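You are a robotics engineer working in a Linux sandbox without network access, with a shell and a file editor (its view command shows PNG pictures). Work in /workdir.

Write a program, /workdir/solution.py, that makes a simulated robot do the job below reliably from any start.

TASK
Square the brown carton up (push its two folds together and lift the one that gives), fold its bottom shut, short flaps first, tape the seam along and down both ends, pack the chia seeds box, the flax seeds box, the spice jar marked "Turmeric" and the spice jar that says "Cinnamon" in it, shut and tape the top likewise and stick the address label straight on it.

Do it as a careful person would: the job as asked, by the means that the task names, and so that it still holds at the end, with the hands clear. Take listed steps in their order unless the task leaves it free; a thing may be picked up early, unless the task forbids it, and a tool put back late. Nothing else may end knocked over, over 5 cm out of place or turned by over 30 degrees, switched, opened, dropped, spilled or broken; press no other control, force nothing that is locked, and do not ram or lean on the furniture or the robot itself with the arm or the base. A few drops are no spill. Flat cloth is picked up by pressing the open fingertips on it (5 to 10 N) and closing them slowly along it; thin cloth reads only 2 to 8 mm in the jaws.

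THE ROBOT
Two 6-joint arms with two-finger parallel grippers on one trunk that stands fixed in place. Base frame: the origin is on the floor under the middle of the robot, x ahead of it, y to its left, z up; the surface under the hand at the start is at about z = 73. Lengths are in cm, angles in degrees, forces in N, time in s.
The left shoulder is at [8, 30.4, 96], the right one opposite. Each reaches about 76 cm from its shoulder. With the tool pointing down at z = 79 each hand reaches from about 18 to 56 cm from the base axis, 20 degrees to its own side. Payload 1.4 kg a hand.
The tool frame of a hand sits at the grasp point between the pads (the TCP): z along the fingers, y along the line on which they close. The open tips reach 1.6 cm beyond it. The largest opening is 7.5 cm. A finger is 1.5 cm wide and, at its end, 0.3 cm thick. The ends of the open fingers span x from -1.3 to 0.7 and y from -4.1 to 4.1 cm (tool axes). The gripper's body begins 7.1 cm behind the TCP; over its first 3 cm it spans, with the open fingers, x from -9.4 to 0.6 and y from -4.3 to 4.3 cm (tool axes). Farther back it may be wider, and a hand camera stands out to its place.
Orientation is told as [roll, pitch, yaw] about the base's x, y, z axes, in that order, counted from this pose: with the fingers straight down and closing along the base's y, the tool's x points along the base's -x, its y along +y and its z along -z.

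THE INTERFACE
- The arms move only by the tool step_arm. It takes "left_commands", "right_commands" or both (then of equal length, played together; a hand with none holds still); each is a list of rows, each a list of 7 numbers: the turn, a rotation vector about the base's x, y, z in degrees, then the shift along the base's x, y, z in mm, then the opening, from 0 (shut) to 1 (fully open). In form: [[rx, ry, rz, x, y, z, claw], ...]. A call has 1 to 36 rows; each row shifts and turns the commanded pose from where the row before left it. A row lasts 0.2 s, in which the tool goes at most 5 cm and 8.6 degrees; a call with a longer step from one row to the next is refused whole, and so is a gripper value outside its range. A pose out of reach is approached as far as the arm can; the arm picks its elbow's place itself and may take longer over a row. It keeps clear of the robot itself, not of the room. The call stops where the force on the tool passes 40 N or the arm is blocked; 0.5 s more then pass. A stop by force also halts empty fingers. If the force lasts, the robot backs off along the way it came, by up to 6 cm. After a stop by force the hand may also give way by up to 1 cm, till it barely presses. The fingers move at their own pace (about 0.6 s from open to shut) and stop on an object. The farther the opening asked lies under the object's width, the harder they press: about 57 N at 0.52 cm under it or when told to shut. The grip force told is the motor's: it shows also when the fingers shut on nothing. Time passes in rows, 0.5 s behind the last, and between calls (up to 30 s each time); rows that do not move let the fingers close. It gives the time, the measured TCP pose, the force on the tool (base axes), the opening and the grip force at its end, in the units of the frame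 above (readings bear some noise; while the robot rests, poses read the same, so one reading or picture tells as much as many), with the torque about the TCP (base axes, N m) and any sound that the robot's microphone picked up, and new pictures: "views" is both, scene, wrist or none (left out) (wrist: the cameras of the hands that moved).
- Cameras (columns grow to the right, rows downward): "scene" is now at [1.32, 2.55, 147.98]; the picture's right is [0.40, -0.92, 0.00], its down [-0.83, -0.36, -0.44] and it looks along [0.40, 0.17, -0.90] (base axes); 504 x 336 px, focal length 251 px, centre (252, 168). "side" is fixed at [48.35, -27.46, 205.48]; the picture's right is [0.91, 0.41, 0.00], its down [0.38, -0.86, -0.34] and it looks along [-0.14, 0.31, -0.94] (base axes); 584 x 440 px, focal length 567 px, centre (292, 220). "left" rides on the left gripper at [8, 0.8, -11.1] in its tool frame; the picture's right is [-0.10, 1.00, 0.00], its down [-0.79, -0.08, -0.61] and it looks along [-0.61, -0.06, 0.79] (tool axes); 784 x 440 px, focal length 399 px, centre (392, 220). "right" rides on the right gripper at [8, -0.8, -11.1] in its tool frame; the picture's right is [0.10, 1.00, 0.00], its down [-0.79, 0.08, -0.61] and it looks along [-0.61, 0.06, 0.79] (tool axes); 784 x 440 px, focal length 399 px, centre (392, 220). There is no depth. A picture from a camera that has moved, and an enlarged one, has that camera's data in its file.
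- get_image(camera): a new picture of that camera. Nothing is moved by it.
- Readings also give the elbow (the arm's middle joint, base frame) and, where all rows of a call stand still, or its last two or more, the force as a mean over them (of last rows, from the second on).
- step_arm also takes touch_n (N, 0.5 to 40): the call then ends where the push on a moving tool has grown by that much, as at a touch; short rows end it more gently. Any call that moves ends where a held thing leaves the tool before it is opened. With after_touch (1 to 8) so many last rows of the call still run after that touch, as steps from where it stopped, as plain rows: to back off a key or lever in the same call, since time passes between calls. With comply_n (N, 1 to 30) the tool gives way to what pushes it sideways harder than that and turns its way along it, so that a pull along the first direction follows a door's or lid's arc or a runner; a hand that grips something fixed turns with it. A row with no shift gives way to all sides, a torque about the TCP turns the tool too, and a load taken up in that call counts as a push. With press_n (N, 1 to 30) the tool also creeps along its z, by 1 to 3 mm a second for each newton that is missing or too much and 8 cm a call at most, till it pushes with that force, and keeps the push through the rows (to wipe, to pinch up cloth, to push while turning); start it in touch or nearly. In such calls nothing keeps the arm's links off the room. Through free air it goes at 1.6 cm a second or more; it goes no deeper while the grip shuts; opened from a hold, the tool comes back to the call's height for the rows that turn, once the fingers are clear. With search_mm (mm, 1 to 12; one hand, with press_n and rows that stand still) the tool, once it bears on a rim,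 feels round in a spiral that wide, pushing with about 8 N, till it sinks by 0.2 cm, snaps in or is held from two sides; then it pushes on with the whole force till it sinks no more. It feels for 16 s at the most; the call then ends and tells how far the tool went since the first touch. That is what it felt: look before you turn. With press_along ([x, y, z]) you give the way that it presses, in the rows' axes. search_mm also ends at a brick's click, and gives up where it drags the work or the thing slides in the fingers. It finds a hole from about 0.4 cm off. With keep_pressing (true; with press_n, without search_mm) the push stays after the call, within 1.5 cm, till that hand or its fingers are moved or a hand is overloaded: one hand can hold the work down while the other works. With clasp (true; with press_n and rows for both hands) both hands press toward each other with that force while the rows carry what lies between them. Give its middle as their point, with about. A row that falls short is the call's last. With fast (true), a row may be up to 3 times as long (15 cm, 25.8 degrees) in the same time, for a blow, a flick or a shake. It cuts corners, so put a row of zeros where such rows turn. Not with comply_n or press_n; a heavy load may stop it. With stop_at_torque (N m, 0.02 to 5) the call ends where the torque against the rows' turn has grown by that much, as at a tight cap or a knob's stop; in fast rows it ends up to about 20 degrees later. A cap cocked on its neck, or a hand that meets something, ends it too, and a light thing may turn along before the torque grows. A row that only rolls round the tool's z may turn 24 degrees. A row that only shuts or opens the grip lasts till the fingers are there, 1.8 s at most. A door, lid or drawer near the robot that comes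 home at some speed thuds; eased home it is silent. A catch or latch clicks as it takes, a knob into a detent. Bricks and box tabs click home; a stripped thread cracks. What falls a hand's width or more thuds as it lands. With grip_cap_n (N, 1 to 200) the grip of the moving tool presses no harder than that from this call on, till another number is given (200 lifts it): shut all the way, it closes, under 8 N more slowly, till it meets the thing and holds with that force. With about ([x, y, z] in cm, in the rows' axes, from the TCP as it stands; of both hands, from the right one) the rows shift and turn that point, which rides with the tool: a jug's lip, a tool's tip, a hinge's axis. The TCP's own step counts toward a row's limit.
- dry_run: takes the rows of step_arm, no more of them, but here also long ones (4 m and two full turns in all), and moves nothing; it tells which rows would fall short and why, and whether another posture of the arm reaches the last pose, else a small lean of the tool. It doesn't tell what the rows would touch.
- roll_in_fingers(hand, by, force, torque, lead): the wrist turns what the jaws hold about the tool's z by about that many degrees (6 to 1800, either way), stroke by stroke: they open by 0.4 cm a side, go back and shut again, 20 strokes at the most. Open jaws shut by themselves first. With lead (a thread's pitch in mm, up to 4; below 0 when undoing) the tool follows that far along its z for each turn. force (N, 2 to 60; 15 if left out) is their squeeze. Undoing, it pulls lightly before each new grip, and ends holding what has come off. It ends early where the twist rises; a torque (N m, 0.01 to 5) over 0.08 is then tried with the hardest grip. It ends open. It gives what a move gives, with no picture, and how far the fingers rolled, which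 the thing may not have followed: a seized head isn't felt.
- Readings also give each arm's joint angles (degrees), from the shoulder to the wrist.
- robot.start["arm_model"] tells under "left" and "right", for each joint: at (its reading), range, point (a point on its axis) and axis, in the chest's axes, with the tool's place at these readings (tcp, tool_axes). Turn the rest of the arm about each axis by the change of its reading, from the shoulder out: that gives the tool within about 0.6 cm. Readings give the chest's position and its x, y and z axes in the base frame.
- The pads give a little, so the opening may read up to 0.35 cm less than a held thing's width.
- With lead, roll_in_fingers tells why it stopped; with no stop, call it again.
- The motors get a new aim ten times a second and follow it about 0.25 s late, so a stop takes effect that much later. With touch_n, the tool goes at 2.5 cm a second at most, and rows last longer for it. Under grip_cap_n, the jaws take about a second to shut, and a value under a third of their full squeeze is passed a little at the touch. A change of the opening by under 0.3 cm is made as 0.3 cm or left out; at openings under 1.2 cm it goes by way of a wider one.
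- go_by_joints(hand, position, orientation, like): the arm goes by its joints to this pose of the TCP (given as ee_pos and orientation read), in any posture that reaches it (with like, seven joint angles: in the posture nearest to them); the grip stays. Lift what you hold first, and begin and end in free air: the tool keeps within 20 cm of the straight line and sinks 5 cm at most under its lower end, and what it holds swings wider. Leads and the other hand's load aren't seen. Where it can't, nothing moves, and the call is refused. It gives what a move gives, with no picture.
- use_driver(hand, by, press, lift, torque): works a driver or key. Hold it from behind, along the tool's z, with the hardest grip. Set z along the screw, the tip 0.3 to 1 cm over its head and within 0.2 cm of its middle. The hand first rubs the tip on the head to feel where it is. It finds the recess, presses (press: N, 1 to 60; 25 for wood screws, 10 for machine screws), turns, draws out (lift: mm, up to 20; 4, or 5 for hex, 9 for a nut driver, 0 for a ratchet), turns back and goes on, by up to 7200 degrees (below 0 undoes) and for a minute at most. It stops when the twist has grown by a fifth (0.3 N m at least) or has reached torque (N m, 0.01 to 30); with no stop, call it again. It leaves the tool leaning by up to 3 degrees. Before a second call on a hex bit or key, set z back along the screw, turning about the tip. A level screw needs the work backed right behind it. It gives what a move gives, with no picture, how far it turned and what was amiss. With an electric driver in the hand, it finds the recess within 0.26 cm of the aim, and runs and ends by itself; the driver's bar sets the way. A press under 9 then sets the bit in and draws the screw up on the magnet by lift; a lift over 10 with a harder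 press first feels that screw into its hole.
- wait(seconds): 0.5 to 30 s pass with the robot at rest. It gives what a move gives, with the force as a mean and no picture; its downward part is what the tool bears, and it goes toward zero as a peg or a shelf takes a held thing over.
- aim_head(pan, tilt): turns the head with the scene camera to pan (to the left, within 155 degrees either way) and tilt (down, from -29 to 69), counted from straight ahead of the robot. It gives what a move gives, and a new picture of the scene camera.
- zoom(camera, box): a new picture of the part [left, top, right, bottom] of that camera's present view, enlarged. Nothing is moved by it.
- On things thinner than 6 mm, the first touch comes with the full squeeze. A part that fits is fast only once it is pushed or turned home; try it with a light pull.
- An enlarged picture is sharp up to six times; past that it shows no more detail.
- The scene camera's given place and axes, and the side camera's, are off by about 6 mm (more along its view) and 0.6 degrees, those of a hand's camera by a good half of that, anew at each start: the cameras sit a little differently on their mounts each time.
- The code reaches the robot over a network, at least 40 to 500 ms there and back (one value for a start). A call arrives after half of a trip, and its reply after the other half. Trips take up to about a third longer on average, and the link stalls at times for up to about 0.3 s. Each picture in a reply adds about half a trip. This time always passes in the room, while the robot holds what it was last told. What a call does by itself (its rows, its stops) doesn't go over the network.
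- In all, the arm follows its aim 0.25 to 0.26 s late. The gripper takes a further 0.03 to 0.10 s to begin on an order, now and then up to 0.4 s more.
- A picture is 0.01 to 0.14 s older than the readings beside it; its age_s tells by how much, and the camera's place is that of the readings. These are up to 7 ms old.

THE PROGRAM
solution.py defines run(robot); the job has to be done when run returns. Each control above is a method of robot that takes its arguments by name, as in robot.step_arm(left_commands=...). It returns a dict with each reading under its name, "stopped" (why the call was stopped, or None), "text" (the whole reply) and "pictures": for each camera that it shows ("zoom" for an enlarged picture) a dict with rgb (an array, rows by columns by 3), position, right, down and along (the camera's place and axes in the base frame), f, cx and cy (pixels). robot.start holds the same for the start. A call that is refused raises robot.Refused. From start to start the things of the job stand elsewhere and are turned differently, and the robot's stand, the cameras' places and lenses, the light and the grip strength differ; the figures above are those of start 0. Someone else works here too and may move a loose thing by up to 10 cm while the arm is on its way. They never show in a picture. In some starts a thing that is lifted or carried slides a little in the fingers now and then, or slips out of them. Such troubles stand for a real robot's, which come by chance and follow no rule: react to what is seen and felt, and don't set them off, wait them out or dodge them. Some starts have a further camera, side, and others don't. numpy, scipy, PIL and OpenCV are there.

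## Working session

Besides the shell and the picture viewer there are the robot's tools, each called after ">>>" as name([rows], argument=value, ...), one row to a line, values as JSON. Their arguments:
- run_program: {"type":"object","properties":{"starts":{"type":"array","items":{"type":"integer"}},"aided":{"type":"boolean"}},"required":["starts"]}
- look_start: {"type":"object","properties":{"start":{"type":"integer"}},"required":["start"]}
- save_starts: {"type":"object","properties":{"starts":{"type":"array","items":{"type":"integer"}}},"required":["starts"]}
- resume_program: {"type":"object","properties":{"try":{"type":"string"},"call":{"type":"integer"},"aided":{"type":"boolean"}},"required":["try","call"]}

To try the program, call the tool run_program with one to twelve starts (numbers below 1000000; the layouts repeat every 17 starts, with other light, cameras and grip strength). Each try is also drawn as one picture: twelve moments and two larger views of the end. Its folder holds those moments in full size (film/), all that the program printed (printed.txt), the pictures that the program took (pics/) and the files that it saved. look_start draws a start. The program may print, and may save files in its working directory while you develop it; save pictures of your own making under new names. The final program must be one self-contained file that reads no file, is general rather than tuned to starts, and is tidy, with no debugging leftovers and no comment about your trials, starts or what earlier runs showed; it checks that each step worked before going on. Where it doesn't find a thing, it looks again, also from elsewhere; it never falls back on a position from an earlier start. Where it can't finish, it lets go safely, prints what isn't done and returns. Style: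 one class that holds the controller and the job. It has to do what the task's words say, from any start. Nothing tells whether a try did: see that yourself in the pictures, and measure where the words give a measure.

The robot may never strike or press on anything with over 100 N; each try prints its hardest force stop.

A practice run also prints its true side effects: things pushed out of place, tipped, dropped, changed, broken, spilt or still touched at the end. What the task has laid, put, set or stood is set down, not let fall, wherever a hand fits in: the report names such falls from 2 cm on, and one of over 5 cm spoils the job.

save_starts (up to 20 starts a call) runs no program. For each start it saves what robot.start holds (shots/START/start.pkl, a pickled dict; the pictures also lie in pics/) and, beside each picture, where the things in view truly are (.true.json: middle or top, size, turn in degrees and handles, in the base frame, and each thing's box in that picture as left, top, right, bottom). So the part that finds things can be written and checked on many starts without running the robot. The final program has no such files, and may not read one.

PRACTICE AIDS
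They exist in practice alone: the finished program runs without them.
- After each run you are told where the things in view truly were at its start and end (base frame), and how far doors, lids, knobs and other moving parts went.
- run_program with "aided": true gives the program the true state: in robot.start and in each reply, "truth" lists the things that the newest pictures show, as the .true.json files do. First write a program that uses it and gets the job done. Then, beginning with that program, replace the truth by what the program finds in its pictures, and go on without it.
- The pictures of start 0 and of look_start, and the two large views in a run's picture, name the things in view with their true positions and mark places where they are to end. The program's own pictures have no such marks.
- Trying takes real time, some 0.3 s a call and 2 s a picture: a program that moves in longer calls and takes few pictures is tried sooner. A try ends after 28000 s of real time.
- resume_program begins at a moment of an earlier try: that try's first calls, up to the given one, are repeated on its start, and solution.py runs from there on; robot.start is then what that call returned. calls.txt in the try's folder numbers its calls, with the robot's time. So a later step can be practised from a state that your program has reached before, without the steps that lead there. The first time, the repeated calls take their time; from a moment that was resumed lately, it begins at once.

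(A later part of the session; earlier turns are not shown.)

>>> run_program(starts=[51,52,54,55,56,57,58,60,62,64,65,66], aided=true)

```text
start 51: the program ran to its end; ended at 546 s after 195 calls; force stops 0; side effects: none; picture: runs/082_start51/film.png
truly, at the start (base frame, cm): brown carton middle [33.4, -1.2, 73.2], turned -84.0 degrees; chia seeds box middle [35.5, 38.8, 77.2], turned -134.0 degrees; brown carton inside top [29.2, -1.6, 79.8], turned -84.0 degrees; flax seeds box middle [27.5, 31.7, 77.2], turned -143.0 degrees; spice jar middle [29.7, 45.1, 77.0], turned -128.0 degrees; spice jar middle [21.9, 38.1, 77.0], turned -146.0 degrees; address label middle [38.4, 27.8, 81.0], turned -138.0 degrees; brown carton left bottom flap middle [25.4, 0.6, 73.8], turned to 0.0 degrees (shut 90.0, open 0.0); brown carton left wall middle [33.1, 1.3, 73.8], turned to 2.0 degrees (shut 90.0, open 0.0); brown carton front bottom flap middle [25.3, -2.0, 73.2], turned to 0.0 degrees (shut 90.0, open 0.0); lid middle [21.9, 38.1, 79.9], turned -146.0 degrees; brown carton left top flap middle [40.8, 2.1, 73.8], turned to 0.0 degrees (shut 90.0, open 0.0); brown carton front top flap middle [41.5, -0.4, 73.2], turned to 0.0 degrees (shut 90.0, open 0.0); lid middle [29.7, 45.1, 79.9], turned -128.0 degrees; brown carton back bottom flap middle [26.5, -14.9, 74.0], turned to 0.0 degrees (shut 90.0, open 0.0); brown carton back wall middle [34.6, -14.1, 74.0], turned to 178.0 degrees (shut 90.0, open 0.0)
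truly, at the end (base frame, cm): brown carton middle [46.3, -5.6, 73.2], turned -86.0 degrees; chia seeds box middle [35.5, 38.8, 77.2], turned -134.0 degrees; brown carton inside top [42.1, -5.9, 79.9], turned -86.0 degrees; flax seeds box middle [27.5, 31.7, 77.2], turned -143.0 degrees; spice jar middle [29.7, 45.1, 77.0], turned -128.0 degrees; spice jar middle [21.9, 38.1, 77.0], turned -146.0 degrees; address label middle [38.4, 27.8, 81.0], turned -138.0 degrees; lid middle [29.7, 45.1, 79.9], turned -128.0 degrees; lid middle [21.9, 38.1, 79.9], turned -146.0 degrees; red tape gun middle [32.9, -42.2, 76.4], turned 1.0 degrees; parcel fittings tray middle [33.0, -42.7, 73.4], turned -89.0 degrees; parcel parts tray middle [34.3, 32.4, 73.4], turned -138.0 degrees; label feeder middle [40.9, 25.0, 77.2], turned -138.0 degrees
truly, parts that move: brown carton left bottom flap turns from 90 (shut) to 0 (open) degrees: 0 at the start, 0 to 0.5 on the way, 0.4 at the end; brown carton left wall turns from 90 (shut) to 0 (open) degrees: 2 at the start, 2 to 89.8 on the way, 88.1 at the end; brown carton front bottom flap turns from 90 (shut) to 0 (open) degrees: 0 at the start, 0 to 0.3 on the way, -0 at the end; brown carton left top flap turns from 90 (shut) to 0 (open) degrees: 0 at the start, 0 to 0 on the way, 0 at the end; brown carton front top flap turns from 90 (shut) to 0 (open) degrees: 0 at the start, 0 to 0 on the way, 0 at the end; brown carton back bottom flap turns from 90 (shut) to 0 (open) degrees: 0 at the start, 0 to 0 on the way, 0 at the end; brown carton back wall turns from 90 (shut) to 0 (open) degrees: 178 at the start, 46.5 to 178 on the way, 91.9 at the end; brown carton back top flap turns from 90 (shut) to 0 (open) degrees: 0 at the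 start, 0 to 0 on the way, 0 at the end
   TROUBLE found no way to stand the carton up
   TROUBLE found no way to stand the carton up
   TROUBLE found no way to stand the carton up
   TROUBLE found no way to stand the carton up
Gave up: found no way to stand the carton up. Not done: stand the carton bottom up, fold the short bottom flap

start 52: the program ran to its end; ended at 449 s after 178 calls; force stops 0; side effects: none; picture: runs/082_start52/film.png
truly, at the start (base frame, cm): brown carton middle [40.9, -8.2, 73.2], turned -102.0 degrees; chia seeds box middle [47.4, 16.6, 77.2], turned 97.0 degrees; brown carton inside top [36.8, -7.4, 79.8], turned -102.0 degrees; flax seeds box middle [46.8, 27.3, 77.2], turned 88.0 degrees; spice jar middle [55.9, 17.3, 77.0], turned 103.0 degrees; spice jar middle [55.3, 27.8, 77.0], turned 85.0 degrees; address label middle [37.0, 21.3, 81.0], turned 93.0 degrees; brown carton left bottom flap middle [33.8, -4.2, 73.8], turned to 0.0 degrees (shut 90.0, open 0.0); brown carton front bottom flap middle [32.9, -6.6, 73.2], turned to 0.0 degrees (shut 90.0, open 0.0); brown carton left wall middle [41.4, -5.8, 73.8], turned to 2.0 degrees (shut 90.0, open 0.0); brown carton back bottom flap middle [30.3, -19.3, 74.0], turned to 0.0 degrees (shut 90.0, open 0.0); brown carton back wall middle [38.3, -21.0, 74.0], turned to 178.0 degrees (shut 90.0, open 0.0); brown carton left top flap middle [49.0, -7.3, 73.8], turned to 0.0 degrees (shut 90.0, open 0.0); brown carton front top flap middle [48.9, -9.9, 73.2], turned to 0.0 degrees (shut 90.0, open 0.0); brown carton back top flap middle [46.3, -22.6, 74.0], turned to 0.0 degrees (shut 90.0, open 0.0); label feeder middle [33.2, 21.0, 77.2], turned 93.0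 degrees
truly, at the end (base frame, cm): brown carton middle [48.2, -10.9, 73.2], turned -93.0 degrees; chia seeds box middle [47.4, 16.6, 77.2], turned 97.0 degrees; brown carton inside top [44.0, -10.7, 79.9], turned -93.0 degrees; flax seeds box middle [46.8, 27.3, 77.2], turned 88.0 degrees; spice jar middle [55.9, 17.3, 77.0], turned 103.0 degrees; spice jar middle [55.3, 27.8, 77.0], turned 85.0 degrees; address label middle [37.0, 21.3, 81.0], turned 93.0 degrees; red tape gun middle [44.1, -48.8, 76.4], turned 11.0 degrees; parcel fittings tray middle [44.3, -49.3, 73.4], turned -79.0 degrees; label feeder middle [33.2, 21.0, 77.2], turned 93.0 degrees
truly, parts that move: brown carton left bottom flap turns from 90 (shut) to 0 (open) degrees: 0 at the start, 0 to 0.5 on the way, 0.5 at the end; brown carton front bottom flap turns from 90 (shut) to 0 (open) degrees: 0 at the start, 0 to 0.1 on the way, -0 at the end; brown carton left wall turns from 90 (shut) to 0 (open) degrees: 2 at the start, 2 to 90 on the way, 88.2 at the end; brown carton back bottom flap turns from 90 (shut) to 0 (open) degrees: 0 at the start, 0 to 0 on the way, 0 at the end; brown carton back wall turns from 90 (shut) to 0 (open) degrees: 178 at the start, 46.3 to 178 on the way, 91.8 at the end; brown carton left top flap turns from 90 (shut) to 0 (open) degrees: 0 at the start, 0 to 0 on the way, 0 at the end; brown carton front top flap turns from 90 (shut) to 0 (open) degrees: 0 at the start, 0 to 0 on the way, 0 at the end; brown carton back top flap turns from 90 (shut) to 0 (open) degrees: 0 at the start, 0 to 0 on the way, -0 at the end
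   TROUBLE found no way to stand the carton up
   TROUBLE found no way to stand the carton up
   TROUBLE found no way to stand the carton up
   TROUBLE found no way to stand the carton up
Gave up: found no way to stand the carton up. Not done: stand the carton bottom up, fold the short bottom flap

start 54: the program ran to its end; ended at 508 s after 181 calls; force stops 0; side effects: none; picture: runs/082_start54/film.png
truly, at the start (base frame, cm): brown carton middle [47.2, -14.4, 73.2], turned -86.0 degrees; chia seeds box middle [43.1, 16.8, 77.2], turned -76.0 degrees; brown carton inside top [43.0, -14.6, 79.8], turned -86.0 degrees; flax seeds box middle [45.0, 6.3, 77.2], turned -85.0 degrees; spice jar middle [34.7, 15.1, 77.0], turned -70.0 degrees; spice jar middle [36.6, 4.7, 77.0], turned -88.0 degrees; address label middle [53.9, 13.5, 81.0], turned -80.0 degrees; brown carton left bottom flap middle [39.3, -12.3, 73.8], turned to 0.0 degrees (shut 90.0, open 0.0); lid middle [36.6, 4.7, 79.9], turned -88.0 degrees; brown carton front bottom flap middle [39.1, -14.9, 73.2], turned to 0.0 degrees (shut 90.0, open 0.0); brown carton left wall middle [47.1, -11.9, 73.8], turned to 2.0 degrees (shut 90.0, open 0.0); brown carton back bottom flap middle [39.9, -27.8, 74.0], turned to 0.0 degrees (shut 90.0, open 0.0); brown carton back wall middle [48.0, -27.3, 74.0], turned to 178.0 degrees (shut 90.0, open 0.0); lid middle [34.7, 15.1, 79.9], turned -70.0 degrees; brown carton left top flap middle [54.8, -11.4, 73.8], turned to 0.0 degrees (shut 90.0, open 0.0); brown carton front top flap middle [55.3, -13.9, 73.2], turned to 0.0 degrees (shut 90.0, open 0.0)
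truly, at the end (base frame, cm): brown carton middle [48.9, -14.3, 73.2], turned -86.0 degrees; chia seeds box middle [43.1, 16.8, 77.2], turned -76.0 degrees; brown carton inside top [44.7, -14.6, 79.9], turned -86.0 degrees; flax seeds box middle [45.0, 6.3, 77.2], turned -85.0 degrees; spice jar middle [34.7, 15.1, 77.0], turned -70.0 degrees; spice jar middle [36.6, 4.8, 77.0], turned -88.0 degrees; address label middle [53.9, 13.5, 81.0], turned -80.0 degrees; red tape gun middle [48.7, -49.9, 76.4], turned 1.0 degrees; parcel fittings tray middle [48.9, -50.4, 73.4], turned -89.0 degrees; brown carton right bottom flap middle [41.8, -24.2, 79.8], turned to -0.0 degrees (shut 90.0, open 0.0)
truly, parts that move: brown carton left bottom flap turns from 90 (shut) to 0 (open) degrees: 0 at the start, 0 to 1.4 on the way, 1.4 at the end; brown carton front bottom flap turns from 90 (shut) to 0 (open) degrees: 0 at the start, 0 to 0 on the way, -0 at the end; brown carton left wall turns from 90 (shut) to 0 (open) degrees: 2 at the start, 2 to 132.8 on the way, 87.5 at the end; brown carton back bottom flap turns from 90 (shut) to 0 (open) degrees: 0 at the start, 0 to 0 on the way, 0 at the end; brown carton back wall turns from 90 (shut) to 0 (open) degrees: 178 at the start, 47.2 to 178 on the way, 92.5 at the end; brown carton left top flap turns from 90 (shut) to 0 (open) degrees: 0 at the start, 0 to 0 on the way, 0 at the end; brown carton front top flap turns from 90 (shut) to 0 (open) degrees: 0 at the start, 0 to 0 on the way, 0 at the end; brown carton right bottom flap turns from 90 (shut) to 0 (open) degrees: -0 at the start, -0 to -0 on the way, -0 at the end
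   TROUBLE found no way to stand the carton up
   TROUBLE found no way to stand the carton up
   TROUBLE found no way to stand the carton up
   TROUBLE found no way to stand the carton up
Gave up: found no way to stand the carton up. Not done: stand the carton bottom up, fold the short bottom flap

start 55: the program ran to its end; ended at 486 s after 177 calls; force stops 0; side effects: none; picture: runs/082_start55/film.png
truly, at the start (base frame, cm): brown carton middle [51.7, -6.3, 73.2], turned -82.0 degrees; chia seeds box middle [52.4, 25.7, 77.2], turned -93.0 degrees; brown carton inside top [47.5, -6.9, 79.8], turned -82.0 degrees; flax seeds box middle [51.0, 15.1, 77.2], turned -102.0 degrees; spice jar middle [44.0, 26.6, 77.0], turned -87.0 degrees; spice jar middle [42.6, 16.2, 77.0], turned -105.0 degrees; address label middle [61.8, 19.2, 81.0], turned -97.0 degrees; brown carton left bottom flap middle [43.7, -4.9, 73.8], turned to 0.0 degrees (shut 90.0, open 0.0); brown carton front bottom flap middle [43.7, -7.5, 73.2], turned to 0.0 degrees (shut 90.0, open 0.0); brown carton back bottom flap middle [45.5, -20.3, 74.0], turned to 0.0 degrees (shut 90.0, open 0.0); brown carton left wall middle [51.4, -3.8, 73.8], turned to 2.0 degrees (shut 90.0, open 0.0); lid middle [42.6, 16.2, 79.9], turned -105.0 degrees; brown carton back wall middle [53.5, -19.2, 74.0], turned to 178.0 degrees (shut 90.0, open 0.0); brown carton left top flap middle [59.0, -2.8, 73.8], turned to 0.0 degrees (shut 90.0, open 0.0); lid middle [44.0, 26.6, 79.9], turned -87.0 degrees; brown carton front top flap middle [59.8, -5.2, 73.2], turned to 0.0 degrees (shut 90.0, open 0.0)
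truly, at the end (base frame, cm): brown carton middle [51.1, -8.0, 73.2], turned -85.0 degrees; chia seeds box middle [52.4, 25.7, 77.2], turned -93.0 degrees; brown carton inside top [46.9, -8.4, 79.8], turned -85.0 degrees; flax seeds box middle [51.0, 15.1, 77.2], turned -102.0 degrees; spice jar middle [44.0, 26.6, 77.0], turned -87.0 degrees; spice jar middle [42.6, 16.2, 77.0], turned -105.0 degrees; address label middle [61.8, 19.2, 81.0], turned -97.0 degrees; lid middle [44.0, 26.6, 79.9], turned -87.0 degrees; parcel fittings tray middle [54.4, -44.2, 73.4], turned -89.0 degrees
truly, parts that move: brown carton left bottom flap turns from 90 (shut) to 0 (open) degrees: 0 at the start, 0 to 0.5 on the way, 0.5 at the end; brown carton front bottom flap turns from 90 (shut) to 0 (open) degrees: 0 at the start, 0 to 0.1 on the way, -0 at the end; brown carton back bottom flap turns from 90 (shut) to 0 (open) degrees: 0 at the start, 0 to 0 on the way, 0 at the end; brown carton left wall turns from 90 (shut) to 0 (open) degrees: 2 at the start, 2 to 89.7 on the way, 87.9 at the end; brown carton back wall turns from 90 (shut) to 0 (open) degrees: 178 at the start, 46.5 to 178 on the way, 92.1 at the end; brown carton left top flap turns from 90 (shut) to 0 (open) degrees: 0 at the start, 0 to 0 on the way, 0 at the end; brown carton front top flap turns from 90 (shut) to 0 (open) degrees: 0 at the start, 0 to 0 on the way, 0 at the end; brown carton back top flap turns from 90 (shut) to 0 (open) degrees: 0 at the start, 0 to 0 on the way, 0 at the end
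   TROUBLE found no way to stand the carton up
   TROUBLE found no way to stand the carton up
   TROUBLE found no way to stand the carton up
   TROUBLE found no way to stand the carton up
Gave up: found no way to stand the carton up. Not done: stand the carton bottom up, fold the short bottom flap

start 56: the program ran to its end; ended at 1769 s after 654 calls; force stops 0; side effects: none; picture: runs/082_start56/film.png
truly, at the start (base frame, cm): brown carton middle [34.4, -13.4, 73.2], turned -92.0 degrees; chia seeds box middle [36.9, 15.4, 77.2], turned -87.0 degrees; brown carton inside top [30.2, -13.3, 79.8], turned -92.0 degrees; flax seeds box middle [36.7, 4.7, 77.2], turned -96.0 degrees; spice jar middle [28.4, 15.4, 77.0], turned -81.0 degrees; spice jar middle [28.2, 4.9, 77.0], turned -99.0 degrees; address label middle [46.9, 10.0, 81.0], turned -91.0 degrees; lid middle [28.4, 15.4, 79.9], turned -81.0 degrees; lid middle [28.2, 4.9, 79.9], turned -99.0 degrees; parcel parts tray middle [40.8, 10.1, 73.4], turned -91.0 degrees; label feeder middle [50.7, 10.0, 77.2], turned -91.0 degrees; brown carton left bottom flap middle [26.7, -10.7, 73.8], turned to 0.0 degrees (shut 90.0, open 0.0); brown carton left wall middle [34.5, -10.9, 73.8], turned to 2.0 degrees (shut 90.0, open 0.0); brown carton front bottom flap middle [26.3, -13.2, 73.2], turned to 0.0 degrees (shut 90.0, open 0.0); brown carton back bottom flap middle [25.9, -26.2, 74.0], turned to 0.0 degrees (shut 90.0, open 0.0); brown carton back wall middle [34.1, -26.4, 74.0], turned to 178.0 degrees (shut 90.0, open 0.0)
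truly, at the end (base frame, cm): brown carton middle [51.3, -13.9, 78.0], turned -48.0 degrees; chia seeds box middle [50.4, -18.8, 77.4], turned -138.0 degrees; brown carton inside top [46.4, -18.4, 73.8], turned -48.0 degrees; flax seeds box middle [46.3, -14.6, 77.4], turned 42.0 degrees; spice jar middle [46.0, -23.0, 77.2], turned -100.0 degrees; spice jar middle [41.9, -18.2, 77.2], turned -130.0 degrees; address label middle [48.3, -16.3, 83.0], turned -137.0 degrees; red tape gun middle [39.3, -48.5, 76.4], turned -3.0 degrees; parcel fittings tray middle [39.4, -48.6, 73.4], turned -93.0 degrees; brown carton back wall middle [41.5, -22.9, 78.0], turned to 90.4 degrees (shut 90.0, open 0.0)
truly, parts that move: brown carton left bottom flap turns from 90 (shut) to 0 (open) degrees: 0 at the start, 0 to 106.8 on the way, 89.6 at the end; brown carton left wall turns from 90 (shut) to 0 (open) degrees: 2 at the start, 2 to 129.7 on the way, 89.6 at the end; brown carton front bottom flap turns from 90 (shut) to 0 (open) degrees: 0 at the start, -1.5 to 90.4 on the way, 90 at the end; brown carton back bottom flap turns from 90 (shut) to 0 (open) degrees: 0 at the start, -11.9 to 90.4 on the way, 90 at the end; brown carton back wall turns from 90 (shut) to 0 (open) degrees: 178 at the start, 45 to 178 on the way, 90.4 at the end; brown carton left top flap turns from 90 (shut) to 0 (open) degrees: 0 at the start, 0 to 99.9 on the way, 89.9 at the end; brown carton front top flap turns from 90 (shut) to 0 (open) degrees: 0 at the start, -10.8 to 90.4 on the way, 90.3 at the end; brown carton back top flap turns from 90 (shut) to 0 (open) degrees: 0 at the start, -0.3 to 90.4 on the way, 90.2 at the end
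The carton is packed, taped and labelled.

start 57: the program ran to its end; ended at 1650 s after 598 calls; force stops 0; side effects: none; picture: runs/082_start57/film.png
truly, at the start (base frame, cm): brown carton middle [44.8, -28.2, 73.2], turned 29.0 degrees; chia seeds box middle [45.8, 25.5, 77.2], turned -154.0 degrees; brown carton inside top [46.8, -31.9, 79.8], turned 29.0 degrees; flax seeds box middle [35.9, 21.4, 77.2], turned -163.0 degrees; spice jar middle [42.4, 33.2, 77.0], turned -148.0 degrees; spice jar middle [32.7, 29.3, 77.0], turned -166.0 degrees; address label middle [44.8, 14.1, 81.0], turned -158.0 degrees; lid middle [32.7, 29.3, 79.9], turned -166.0 degrees; label feeder middle [46.3, 10.6, 77.2], turned -158.0 degrees; brown carton left top flap middle [38.9, -22.6, 73.8], turned to 0.0 degrees (shut 90.0, open 0.0); parcel parts tray middle [42.5, 19.8, 73.4], turned -158.0 degrees; brown carton front top flap middle [40.9, -21.0, 73.2], turned to 0.0 degrees (shut 90.0, open 0.0); lid middle [42.4, 33.2, 79.9], turned -148.0 degrees; brown carton back top flap middle [52.3, -14.8, 74.0], turned to 0.0 degrees (shut 90.0, open 0.0); brown carton left wall middle [42.6, -29.4, 73.8], turned to 2.0 degrees (shut 90.0, open 0.0); brown carton right top flap middle [54.7, -13.9, 73.4], turned to -0.0 degrees (shut 90.0, open 0.0)
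truly, at the end (base frame, cm): brown carton middle [52.0, -14.5, 78.0], turned -48.0 degrees; chia seeds box middle [51.1, -20.1, 77.4], turned -139.0 degrees; brown carton inside top [47.0, -18.9, 73.8], turned -48.0 degrees; flax seeds box middle [46.6, -15.4, 77.4], turned -139.0 degrees; spice jar middle [46.8, -23.9, 77.2], turned -105.0 degrees; spice jar middle [42.4, -19.0, 77.2], turned -124.0 degrees; address label middle [49.0, -16.8, 83.0], turned -137.0 degrees; red tape gun middle [44.5, -57.4, 76.4], turned -8.0 degrees; parcel fittings tray middle [44.5, -57.5, 73.4], turned -98.0 degrees; brown carton back wall middle [42.1, -23.5, 78.0], turned to 90.5 degrees (shut 90.0, open 0.0); brown carton back top flap middle [44.6, -21.3, 82.8], turned to 90.2 degrees (shut 90.0, open 0.0)
truly, parts that move: brown carton left top flap turns from 90 (shut) to 0 (open) degrees: 0 at the start, 0 to 99.9 on the way, 89.9 at the end; brown carton front top flap turns from 90 (shut) to 0 (open) degrees: 0 at the start, -9.8 to 90.4 on the way, 90.2 at the end; brown carton back top flap turns from 90 (shut) to 0 (open) degrees: 0 at the start, 0 to 90.4 on the way, 90.2 at the end; brown carton left wall turns from 90 (shut) to 0 (open) degrees: 2 at the start, 2 to 131 on the way, 89.5 at the end; brown carton right top flap turns from 90 (shut) to 0 (open) degrees: -0 at the start, -0 to 100.1 on the way, 89.9 at the end; brown carton back wall turns from 90 (shut) to 0 (open) degrees: 178 at the start, 45 to 178 on the way, 90.5 at the end; brown carton left bottom flap turns from 90 (shut) to 0 (open) degrees: 0 at the start, 0 to 108.7 on the way, 89.6 at the end; brown carton front bottom flap turns from 90 (shut) to 0 (open) degrees: 0 at the start,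 -0.1 to 90.4 on the way, 90 at the end
The carton is packed, taped and labelled.

start 58: the program ran to its end; ended at 504 s after 179 calls; force stops 0; side effects: none; picture: runs/082_start58/film.png
truly, at the start (base frame, cm): brown carton middle [34.3, -18.7, 73.2], turned -83.0 degrees; chia seeds box middle [34.0, 18.4, 77.2], turned -86.0 degrees; brown carton inside top [30.1, -19.3, 79.8], turned -83.0 degrees; flax seeds box middle [34.1, 7.7, 77.2], turned -95.0 degrees; spice jar middle [25.5, 18.2, 77.0], turned -80.0 degrees; spice jar middle [25.6, 7.7, 77.0], turned -98.0 degrees; address label middle [44.1, 13.3, 81.0], turned -90.0 degrees; lid middle [25.5, 18.2, 79.9], turned -80.0 degrees; lid middle [25.6, 7.7, 79.9], turned -98.0 degrees; brown carton left wall middle [34.0, -16.2, 73.8], turned to 2.0 degrees (shut 90.0, open 0.0); brown carton left top flap middle [41.7, -15.3, 73.8], turned to 0.0 degrees (shut 90.0, open 0.0); brown carton front top flap middle [42.4, -17.7, 73.2], turned to 0.0 degrees (shut 90.0, open 0.0); parcel parts tray middle [38.0, 13.3, 73.4], turned -90.0 degrees; brown carton left bottom flap middle [26.3, -17.2, 73.8], turned to 0.0 degrees (shut 90.0, open 0.0); brown carton front bottom flap middle [26.2, -19.7, 73.2], turned to 0.0 degrees (shut 90.0, open 0.0); label feeder middle [47.9, 13.3, 77.2], turned -90.0 degrees
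truly, at the end (base frame, cm): brown carton middle [48.7, -14.2, 73.2], turned -88.0 degrees; chia seeds box middle [34.0, 18.4, 77.2], turned -86.0 degrees; brown carton inside top [44.5, -14.4, 79.9], turned -88.0 degrees; flax seeds box middle [34.1, 7.7, 77.2], turned -95.0 degrees; spice jar middle [25.5, 18.2, 77.0], turned -80.0 degrees; spice jar middle [25.6, 7.7, 77.0], turned -98.0 degrees; address label middle [44.1, 13.3, 81.0], turned -90.0 degrees; red tape gun middle [38.4, -55.8, 76.4], turned 0.0 degrees; parcel fittings tray middle [38.6, -56.3, 73.4], turned -90.0 degrees; lid middle [25.5, 18.2, 79.9], turned -80.0 degrees; brown carton right bottom flap middle [41.3, -23.6, 79.9], turned to -0.0 degrees (shut 90.0, open 0.0)
truly, parts that move: brown carton left wall turns from 90 (shut) to 0 (open) degrees: 2 at the start, 2 to 135 on the way, 90.5 at the end; brown carton left top flap turns from 90 (shut) to 0 (open) degrees: 0 at the start, 0 to 0 on the way, 0 at the end; brown carton front top flap turns from 90 (shut) to 0 (open) degrees: 0 at the start, 0 to 0 on the way, 0 at the end; brown carton left bottom flap turns from 90 (shut) to 0 (open) degrees: 0 at the start, 0 to 0.5 on the way, 0.5 at the end; brown carton front bottom flap turns from 90 (shut) to 0 (open) degrees: 0 at the start, -0.1 to 0 on the way, -0 at the end; brown carton back wall turns from 90 (shut) to 0 (open) degrees: 178 at the start, 45 to 178 on the way, 89.5 at the end; brown carton back top flap turns from 90 (shut) to 0 (open) degrees: 0 at the start, 0 to 0 on the way, 0 at the end; brown carton back bottom flap turns from 90 (shut) to 0 (open) degrees: 0 at the start, 0 to 0 on the way, 0 at the end
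   TROUBLE found no way to stand the carton up
   TROUBLE found no way to stand the carton up
   TROUBLE found no way to stand the carton up
   TROUBLE found no way to stand the carton up
Gave up: found no way to stand the carton up. Not done: stand the carton bottom up, fold the short bottom flap

start 60: the program ran to its end; ended at 2064 s after 713 calls; force stops 0; side effects: none; picture: runs/082_start60/film.png
truly, at the start (base frame, cm): brown carton middle [42.8, -20.7, 73.2], turned -42.0 degrees; chia seeds box middle [34.0, 11.9, 77.2], turned 4.0 degrees; brown carton inside top [40.0, -23.9, 79.8], turned -42.0 degrees; flax seeds box middle [44.7, 11.9, 77.2], turned -5.0 degrees; spice jar middle [34.3, 3.4, 77.0], turned 10.0 degrees; spice jar middle [44.8, 3.4, 77.0], turned -8.0 degrees; address label middle [39.2, 22.0, 81.0], turned 0.0 degrees; lid middle [34.3, 3.4, 79.9], turned 10.0 degrees; brown carton left wall middle [41.0, -19.0, 73.8], turned to 2.0 degrees (shut 90.0, open 0.0); lid middle [44.8, 3.4, 79.9], turned -8.0 degrees; brown carton left bottom flap middle [35.7, -24.8, 73.8], turned to 0.0 degrees (shut 90.0, open 0.0); label feeder middle [39.2, 25.8, 77.2], turned 0.0 degrees; brown carton left top flap middle [46.2, -13.3, 73.8], turned to 0.0 degrees (shut 90.0, open 0.0); brown carton front bottom flap middle [37.3, -26.7, 73.2], turned to 0.0 degrees (shut 90.0, open 0.0); brown carton front top flap middle [48.3, -14.7, 73.2], turned to 0.0 degrees (shut 90.0, open 0.0); brown carton back wall middle [52.4, -29.5, 74.0], turned to 178.0 degrees (shut 90.0, open 0.0)
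truly, at the end (base frame, cm): brown carton middle [52.2, -14.8, 78.0], turned -49.0 degrees; chia seeds box middle [51.0, -20.2, 77.4], turned 41.0 degrees; brown carton inside top [47.2, -19.1, 73.8], turned -49.0 degrees; flax seeds box middle [48.7, -15.4, 77.3], turned 39.0 degrees; spice jar middle [46.5, -23.9, 77.2], turned 6.0 degrees; spice jar middle [43.4, -17.0, 77.2], turned -28.0 degrees; address label middle [49.2, -16.9, 83.0], turned -138.0 degrees; red tape gun middle [43.2, -55.7, 76.4], turned 1.0 degrees; parcel fittings tray middle [43.2, -56.3, 73.4], turned -88.0 degrees; label feeder middle [39.2, 25.8, 77.2], turned 0.0 degrees; brown carton back wall middle [42.1, -23.5, 78.0], turned to 90.3 degrees (shut 90.0, open 0.0)
truly, parts that move: brown carton left wall turns from 90 (shut) to 0 (open) degrees: 2 at the start, 2 to 135 on the way, 89.7 at the end; brown carton left bottom flap turns from 90 (shut) to 0 (open) degrees: 0 at the start, -0.1 to 107.8 on the way, 89.6 at the end; brown carton left top flap turns from 90 (shut) to 0 (open) degrees: 0 at the start, 0 to 96.9 on the way, 89.9 at the end; brown carton front bottom flap turns from 90 (shut) to 0 (open) degrees: 0 at the start, -6.1 to 90.4 on the way, 90 at the end; brown carton front top flap turns from 90 (shut) to 0 (open) degrees: 0 at the start, -7.7 to 90.4 on the way, 90.2 at the end; brown carton back wall turns from 90 (shut) to 0 (open) degrees: 178 at the start, 45 to 178 on the way, 90.3 at the end; brown carton back bottom flap turns from 90 (shut) to 0 (open) degrees: 0 at the start, -10.3 to 90.4 on the way, 90 at the end; brown carton back top flap turns from 90 (shut) to 0 (open) degrees: 0 at the start, -0.9 to 90.4 on the way, 90.2 at the end
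   TROUBLE found no way to stand the carton up
   TROUBLE the carton is no longer where it was
   TROUBLE did not get hold of the flap
The carton is packed, taped and labelled.

start 62: the program ran to its end; ended at 488 s after 193 calls; force stops 0; side effects: none; picture: runs/082_start62/film.png
truly, at the start (base frame, cm): brown carton middle [41.4, -8.6, 73.2], turned -72.0 degrees; chia seeds box middle [46.1, 31.5, 77.2], turned -137.0 degrees; brown carton inside top [37.3, -9.9, 79.8], turned -72.0 degrees; flax seeds box middle [37.8, 24.7, 77.2], turned -146.0 degrees; spice jar middle [40.6, 37.9, 77.0], turned -131.0 degrees; spice jar middle [32.4, 31.3, 77.0], turned -149.0 degrees; address label middle [48.4, 20.3, 81.0], turned -141.0 degrees; brown carton left bottom flap middle [33.2, -8.5, 73.8], turned to 0.0 degrees (shut 90.0, open 0.0); brown carton front bottom flap middle [33.6, -11.1, 73.2], turned to 0.0 degrees (shut 90.0, open 0.0); brown carton left wall middle [40.6, -6.2, 73.8], turned to 2.0 degrees (shut 90.0, open 0.0); lid middle [40.6, 37.9, 79.9], turned -131.0 degrees; brown carton back bottom flap middle [37.5, -23.4, 74.0], turned to 0.0 degrees (shut 90.0, open 0.0); brown carton left top flap middle [48.0, -3.9, 73.8], turned to 0.0 degrees (shut 90.0, open 0.0); brown carton front top flap middle [49.1, -6.1, 73.2], turned to 0.0 degrees (shut 90.0, open 0.0); lid middle [32.4, 31.3, 79.9], turned -149.0 degrees; brown carton back wall middle [45.3, -21.0, 74.0], turned to 178.0 degrees (shut 90.0, open 0.0)
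truly, at the end (base frame, cm): brown carton middle [48.1, -8.9, 73.2], turned -85.0 degrees; chia seeds box middle [46.1, 31.5, 77.2], turned -137.0 degrees; brown carton inside top [43.9, -9.3, 79.8], turned -85.0 degrees; flax seeds box middle [37.8, 24.7, 77.2], turned -146.0 degrees; spice jar middle [40.6, 37.9, 77.0], turned -131.0 degrees; spice jar middle [32.4, 31.3, 77.0], turned -149.0 degrees; address label middle [48.4, 20.3, 81.0], turned -141.0 degrees; lid middle [32.4, 31.3, 79.9], turned -149.0 degrees; lid middle [40.6, 37.9, 79.9], turned -131.0 degrees; red tape gun middle [44.2, -45.7, 76.4], turned 2.0 degrees; parcel fittings tray middle [44.4, -46.3, 73.4], turned -88.0 degrees; brown carton right bottom flap middle [41.5, -22.0, 78.9], turned to -0.0 degrees (shut 90.0, open 0.0)
truly, parts that move: brown carton left bottom flap turns from 90 (shut) to 0 (open) degrees: 0 at the start, 0 to 0.5 on the way, 0.5 at the end; brown carton front bottom flap turns from 90 (shut) to 0 (open) degrees: 0 at the start, 0 to 0.4 on the way, 0 at the end; brown carton left wall turns from 90 (shut) to 0 (open) degrees: 2 at the start, 2 to 124.4 on the way, 59.4 at the end; brown carton back bottom flap turns from 90 (shut) to 0 (open) degrees: 0 at the start, 0 to 0 on the way, 0 at the end; brown carton left top flap turns from 90 (shut) to 0 (open) degrees: 0 at the start, 0 to 0 on the way, 0 at the end; brown carton front top flap turns from 90 (shut) to 0 (open) degrees: 0 at the start, 0 to 0.1 on the way, 0.1 at the end; brown carton back wall turns from 90 (shut) to 0 (open) degrees: 178 at the start, 55.6 to 178 on the way, 120.6 at the end; brown carton back top flap turns from 90 (shut) to 0 (open) degrees: 0 at the start, 0 to 0 on the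 way, 0 at the end
   TROUBLE found no way to stand the carton up
   TROUBLE found no way to stand the carton up
   TROUBLE found no way to stand the carton up
   TROUBLE found no way to stand the carton up
Gave up: found no way to stand the carton up. Not done: stand the carton bottom up, fold the short bottom flap

start 64: the program ran to its end; ended at 997 s after 325 calls; force stops 0; side effects: none; picture: runs/082_start64/film.png
truly, at the start (base frame, cm): brown carton middle [51.3, -6.8, 73.2], turned -70.0 degrees; chia seeds box middle [55.8, 38.9, 77.2], turned -172.0 degrees; brown carton inside top [47.3, -8.3, 79.8], turned -70.0 degrees; flax seeds box middle [45.1, 38.1, 77.2], turned 179.0 degrees; spice jar middle [55.0, 47.4, 77.0], turned -166.0 degrees; spice jar middle [44.5, 46.6, 77.0], turned 176.0 degrees; address label middle [51.3, 28.4, 81.0], turned -176.0 degrees; brown carton left bottom flap middle [43.1, -7.1, 73.8], turned to 0.0 degrees (shut 90.0, open 0.0); brown carton front bottom flap middle [43.6, -9.6, 73.2], turned to 0.0 degrees (shut 90.0, open 0.0); lid middle [44.5, 46.6, 79.9], turned 176.0 degrees; brown carton left wall middle [50.4, -4.5, 73.8], turned to 2.0 degrees (shut 90.0, open 0.0); brown carton back bottom flap middle [48.0, -21.8, 74.0], turned to 0.0 degrees (shut 90.0, open 0.0); lid middle [55.0, 47.4, 79.9], turned -166.0 degrees; brown carton left top flap middle [57.7, -1.9, 73.8], turned to 0.0 degrees (shut 90.0, open 0.0); brown carton front top flap middle [58.9, -4.1, 73.2], turned to 0.0 degrees (shut 90.0, open 0.0); brown carton back wall middle [55.6, -19.1, 74.0], turned to 178.0 degrees (shut 90.0, open 0.0)
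truly, at the end (base frame, cm): brown carton middle [49.6, -8.2, 73.2], turned -106.0 degrees; chia seeds box middle [55.8, 38.9, 77.2], turned -172.0 degrees; brown carton inside top [45.6, -7.1, 79.8], turned -106.0 degrees; flax seeds box middle [45.1, 38.1, 77.2], turned 179.0 degrees; spice jar middle [55.0, 47.4, 77.0], turned -166.0 degrees; spice jar middle [44.5, 46.6, 77.0], turned 176.0 degrees; address label middle [51.3, 28.4, 81.0], turned -176.0 degrees; lid middle [44.5, 46.6, 79.9], turned 176.0 degrees; parcel fittings tray middle [49.3, -45.0, 73.4], turned -86.0 degrees; red tape gun middle [49.1, -44.5, 76.4], turned 4.0 degrees; lid middle [55.0, 47.4, 79.9], turned -166.0 degrees
truly, parts that move: brown carton left bottom flap turns from 90 (shut) to 0 (open) degrees: 0 at the start, 0 to 0.5 on the way, 0.4 at the end; brown carton front bottom flap turns from 90 (shut) to 0 (open) degrees: 0 at the start, 0 to 3.3 on the way, 1.2 at the end; brown carton left wall turns from 90 (shut) to 0 (open) degrees: 2 at the start, 2 to 134.3 on the way, 65.5 at the end; brown carton back bottom flap turns from 90 (shut) to 0 (open) degrees: 0 at the start, 0 to 5.9 on the way, 1.4 at the end; brown carton left top flap turns from 90 (shut) to 0 (open) degrees: 0 at the start, 0 to 0 on the way, 0 at the end; brown carton front top flap turns from 90 (shut) to 0 (open) degrees: 0 at the start, 0 to 0.1 on the way, 0.1 at the end; brown carton back wall turns from 90 (shut) to 0 (open) degrees: 178 at the start, 45.7 to 178 on the way, 114.5 at the end; brown carton right bottom flap turns from 90 (shut) to 0 (open) degrees: -0 at the start, -0.1 to -0 on the way, -0.1 at the end
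   TROUBLE did not get hold of the flap
   TROUBLE could not lay the carton straight
   TROUBLE found no way to stand the carton up
   TROUBLE found no way to stand the carton up
Gave up: found no way to stand the carton up. Not done: stand the carton bottom up, fold the short bottom flap

start 65: the program ran to its end; ended at 1125 s after 419 calls; force stops 0; side effects: none; picture: runs/082_start65/film.png
truly, at the start (base frame, cm): brown carton middle [39.9, -26.1, 73.2], turned -88.0 degrees; chia seeds box middle [42.0, 12.3, 77.2], turned -93.0 degrees; brown carton inside top [35.7, -26.2, 79.9], turned -88.0 degrees; flax seeds box middle [40.7, 1.6, 77.2], turned -102.0 degrees; spice jar middle [33.5, 13.1, 77.0], turned -87.0 degrees; spice jar middle [32.2, 2.7, 77.0], turned -105.0 degrees; address label middle [51.4, 5.8, 81.0], turned -97.0 degrees; brown carton left bottom flap middle [32.1, -23.8, 73.8], turned to 0.0 degrees (shut 90.0, open 0.0); brown carton front bottom flap middle [31.8, -26.3, 73.2], turned to -0.0 degrees (shut 90.0, open 0.0); brown carton left wall middle [39.8, -23.6, 73.8], turned to 2.0 degrees (shut 90.0, open 0.0); brown carton back bottom flap middle [32.2, -39.3, 74.0], turned to 0.0 degrees (shut 90.0, open 0.0); brown carton left top flap middle [47.6, -23.3, 73.8], turned to 0.0 degrees (shut 90.0, open 0.0); brown carton back wall middle [40.3, -39.1, 74.0], turned to 178.0 degrees (shut 90.0, open 0.0); brown carton front top flap middle [48.1, -25.8, 73.2], turned to -0.0 degrees (shut 90.0, open 0.0); lid middle [32.2, 2.7, 79.9], turned -105.0 degrees; brown carton back top flap middle [48.5, -38.8, 74.0], turned to 0.0 degrees (shut 90.0, open 0.0)
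truly, at the end (base frame, cm): brown carton middle [51.2, -23.9, 84.4], turned -15.0 degrees; chia seeds box middle [42.0, 12.3, 77.2], turned -93.0 degrees; brown carton inside top [52.9, -17.4, 88.6], turned -15.0 degrees; flax seeds box middle [40.7, 1.8, 77.2], turned -102.0 degrees; spice jar middle [33.5, 13.1, 77.0], turned -87.0 degrees; spice jar middle [32.2, 2.7, 77.0], turned -105.0 degrees; address label middle [51.4, 5.9, 81.0], turned -97.0 degrees; parcel fittings tray middle [43.2, -61.9, 73.4], turned -89.0 degrees; red tape gun middle [44.1, -64.7, 76.4], turned 21.0 degrees
truly, parts that move: brown carton left bottom flap turns from 90 (shut) to 0 (open) degrees: 0 at the start, 0 to 108 on the way, 90 at the end; brown carton front bottom flap turns from 90 (shut) to 0 (open) degrees: -0 at the start, -1.5 to 90.4 on the way, 90.3 at the end; brown carton left wall turns from 90 (shut) to 0 (open) degrees: 2 at the start, 2 to 133.9 on the way, 89.5 at the end; brown carton back bottom flap turns from 90 (shut) to 0 (open) degrees: 0 at the start, -11 to 90.4 on the way, 90.3 at the end; brown carton left top flap turns from 90 (shut) to 0 (open) degrees: 0 at the start, 0 to 2.5 on the way, 1.3 at the end; brown carton back wall turns from 90 (shut) to 0 (open) degrees: 178 at the start, 46.1 to 178 on the way, 90.5 at the end; brown carton front top flap turns from 90 (shut) to 0 (open) degrees: -0 at the start, -0.2 to 1.5 on the way, 0.6 at the end; brown carton back top flap turns from 90 (shut) to 0 (open) degrees: 0 at the start, -1.2 to 2.3 on the way, -0.8 at the end
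   TROUBLE the roller got stuck
   TROUBLE the roller got stuck
   TROUBLE found no way to take hold of the carton
   TROUBLE found no way to take hold of the carton
Gave up: found no way to take hold of the carton. Not done: tip the carton over, stand the carton upright, pac

start 66: the program ran to its end; ended at 504 s after 178 calls; force stops 0; side effects: none; picture: runs/082_start66/film.png
truly, at the start (base frame, cm): brown carton middle [51.7, -17.8, 73.2], turned -101.0 degrees; chia seeds box middle [50.8, 9.1, 77.2], turned 46.0 degrees; brown carton inside top [47.6, -17.0, 79.8], turned -101.0 degrees; flax seeds box middle [58.8, 16.2, 77.2], turned 37.0 degrees; spice jar middle [56.6, 2.9, 77.0], turned 52.0 degrees; spice jar middle [64.4, 9.9, 77.0], turned 34.0 degrees; address label middle [47.9, 20.1, 81.0], turned 42.0 degrees; label feeder middle [45.4, 23.0, 77.2], turned 42.0 degrees; brown carton left bottom flap middle [44.6, -13.9, 73.8], turned to 0.0 degrees (shut 90.0, open 0.0); brown carton front bottom flap middle [43.7, -16.3, 73.2], turned to 0.0 degrees (shut 90.0, open 0.0); brown carton back bottom flap middle [41.2, -29.0, 74.0], turned to 0.0 degrees (shut 90.0, open 0.0); brown carton left wall middle [52.2, -15.4, 73.8], turned to 2.0 degrees (shut 90.0, open 0.0); lid middle [56.6, 2.9, 79.9], turned 52.0 degrees; brown carton right bottom flap middle [41.1, -31.6, 73.4], turned to -0.0 degrees (shut 90.0, open 0.0); brown carton back wall middle [49.2, -30.6, 74.0], turned to 178.0 degrees (shut 90.0, open 0.0)
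truly, at the end (base frame, cm): brown carton middle [49.9, -15.5, 73.2], turned -90.0 degrees; chia seeds box middle [50.8, 9.1, 77.2], turned 46.0 degrees; brown carton inside top [45.7, -15.5, 79.9], turned -90.0 degrees; flax seeds box middle [58.8, 16.2, 77.2], turned 37.0 degrees; spice jar middle [56.6, 2.9, 77.0], turned 52.0 degrees; spice jar middle [64.4, 9.9, 77.0], turned 34.0 degrees; address label middle [47.9, 20.1, 81.0], turned 42.0 degrees; brown carton right bottom flap middle [42.1, -24.6, 79.9], turned to -0.0 degrees (shut 90.0, open 0.0); parcel fittings tray middle [53.3, -56.9, 73.4], turned -88.0 degrees; red tape gun middle [53.1, -56.4, 76.4], turned 2.0 degrees
truly, parts that move: brown carton left bottom flap turns from 90 (shut) to 0 (open) degrees: 0 at the start, 0 to 0.5 on the way, 0.4 at the end; brown carton front bottom flap turns from 90 (shut) to 0 (open) degrees: 0 at the start, 0 to 0 on the way, -0 at the end; brown carton back bottom flap turns from 90 (shut) to 0 (open) degrees: 0 at the start, 0 to 0 on the way, 0 at the end; brown carton left wall turns from 90 (shut) to 0 (open) degrees: 2 at the start, 2 to 135 on the way, 90.8 at the end; brown carton right bottom flap turns from 90 (shut) to 0 (open) degrees: -0 at the start, -0 to -0 on the way, -0 at the end; brown carton back wall turns from 90 (shut) to 0 (open) degrees: 178 at the start, 45 to 178 on the way, 89.2 at the end; brown carton left top flap turns from 90 (shut) to 0 (open) degrees: 0 at the start, 0 to 0.6 on the way, 0.6 at the end; brown carton front top flap turns from 90 (shut) to 0 (open) degrees: 0 at the start, 0 to 0 on the way, 0 at the end
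   TROUBLE found no way to stand the carton up
   TROUBLE found no way to stand the carton up
   TROUBLE found no way to stand the carton up
   TROUBLE found no way to stand the carton up
Gave up: found no way to stand the carton up. Not done: stand the carton bottom up, fold the short bottom flap
```

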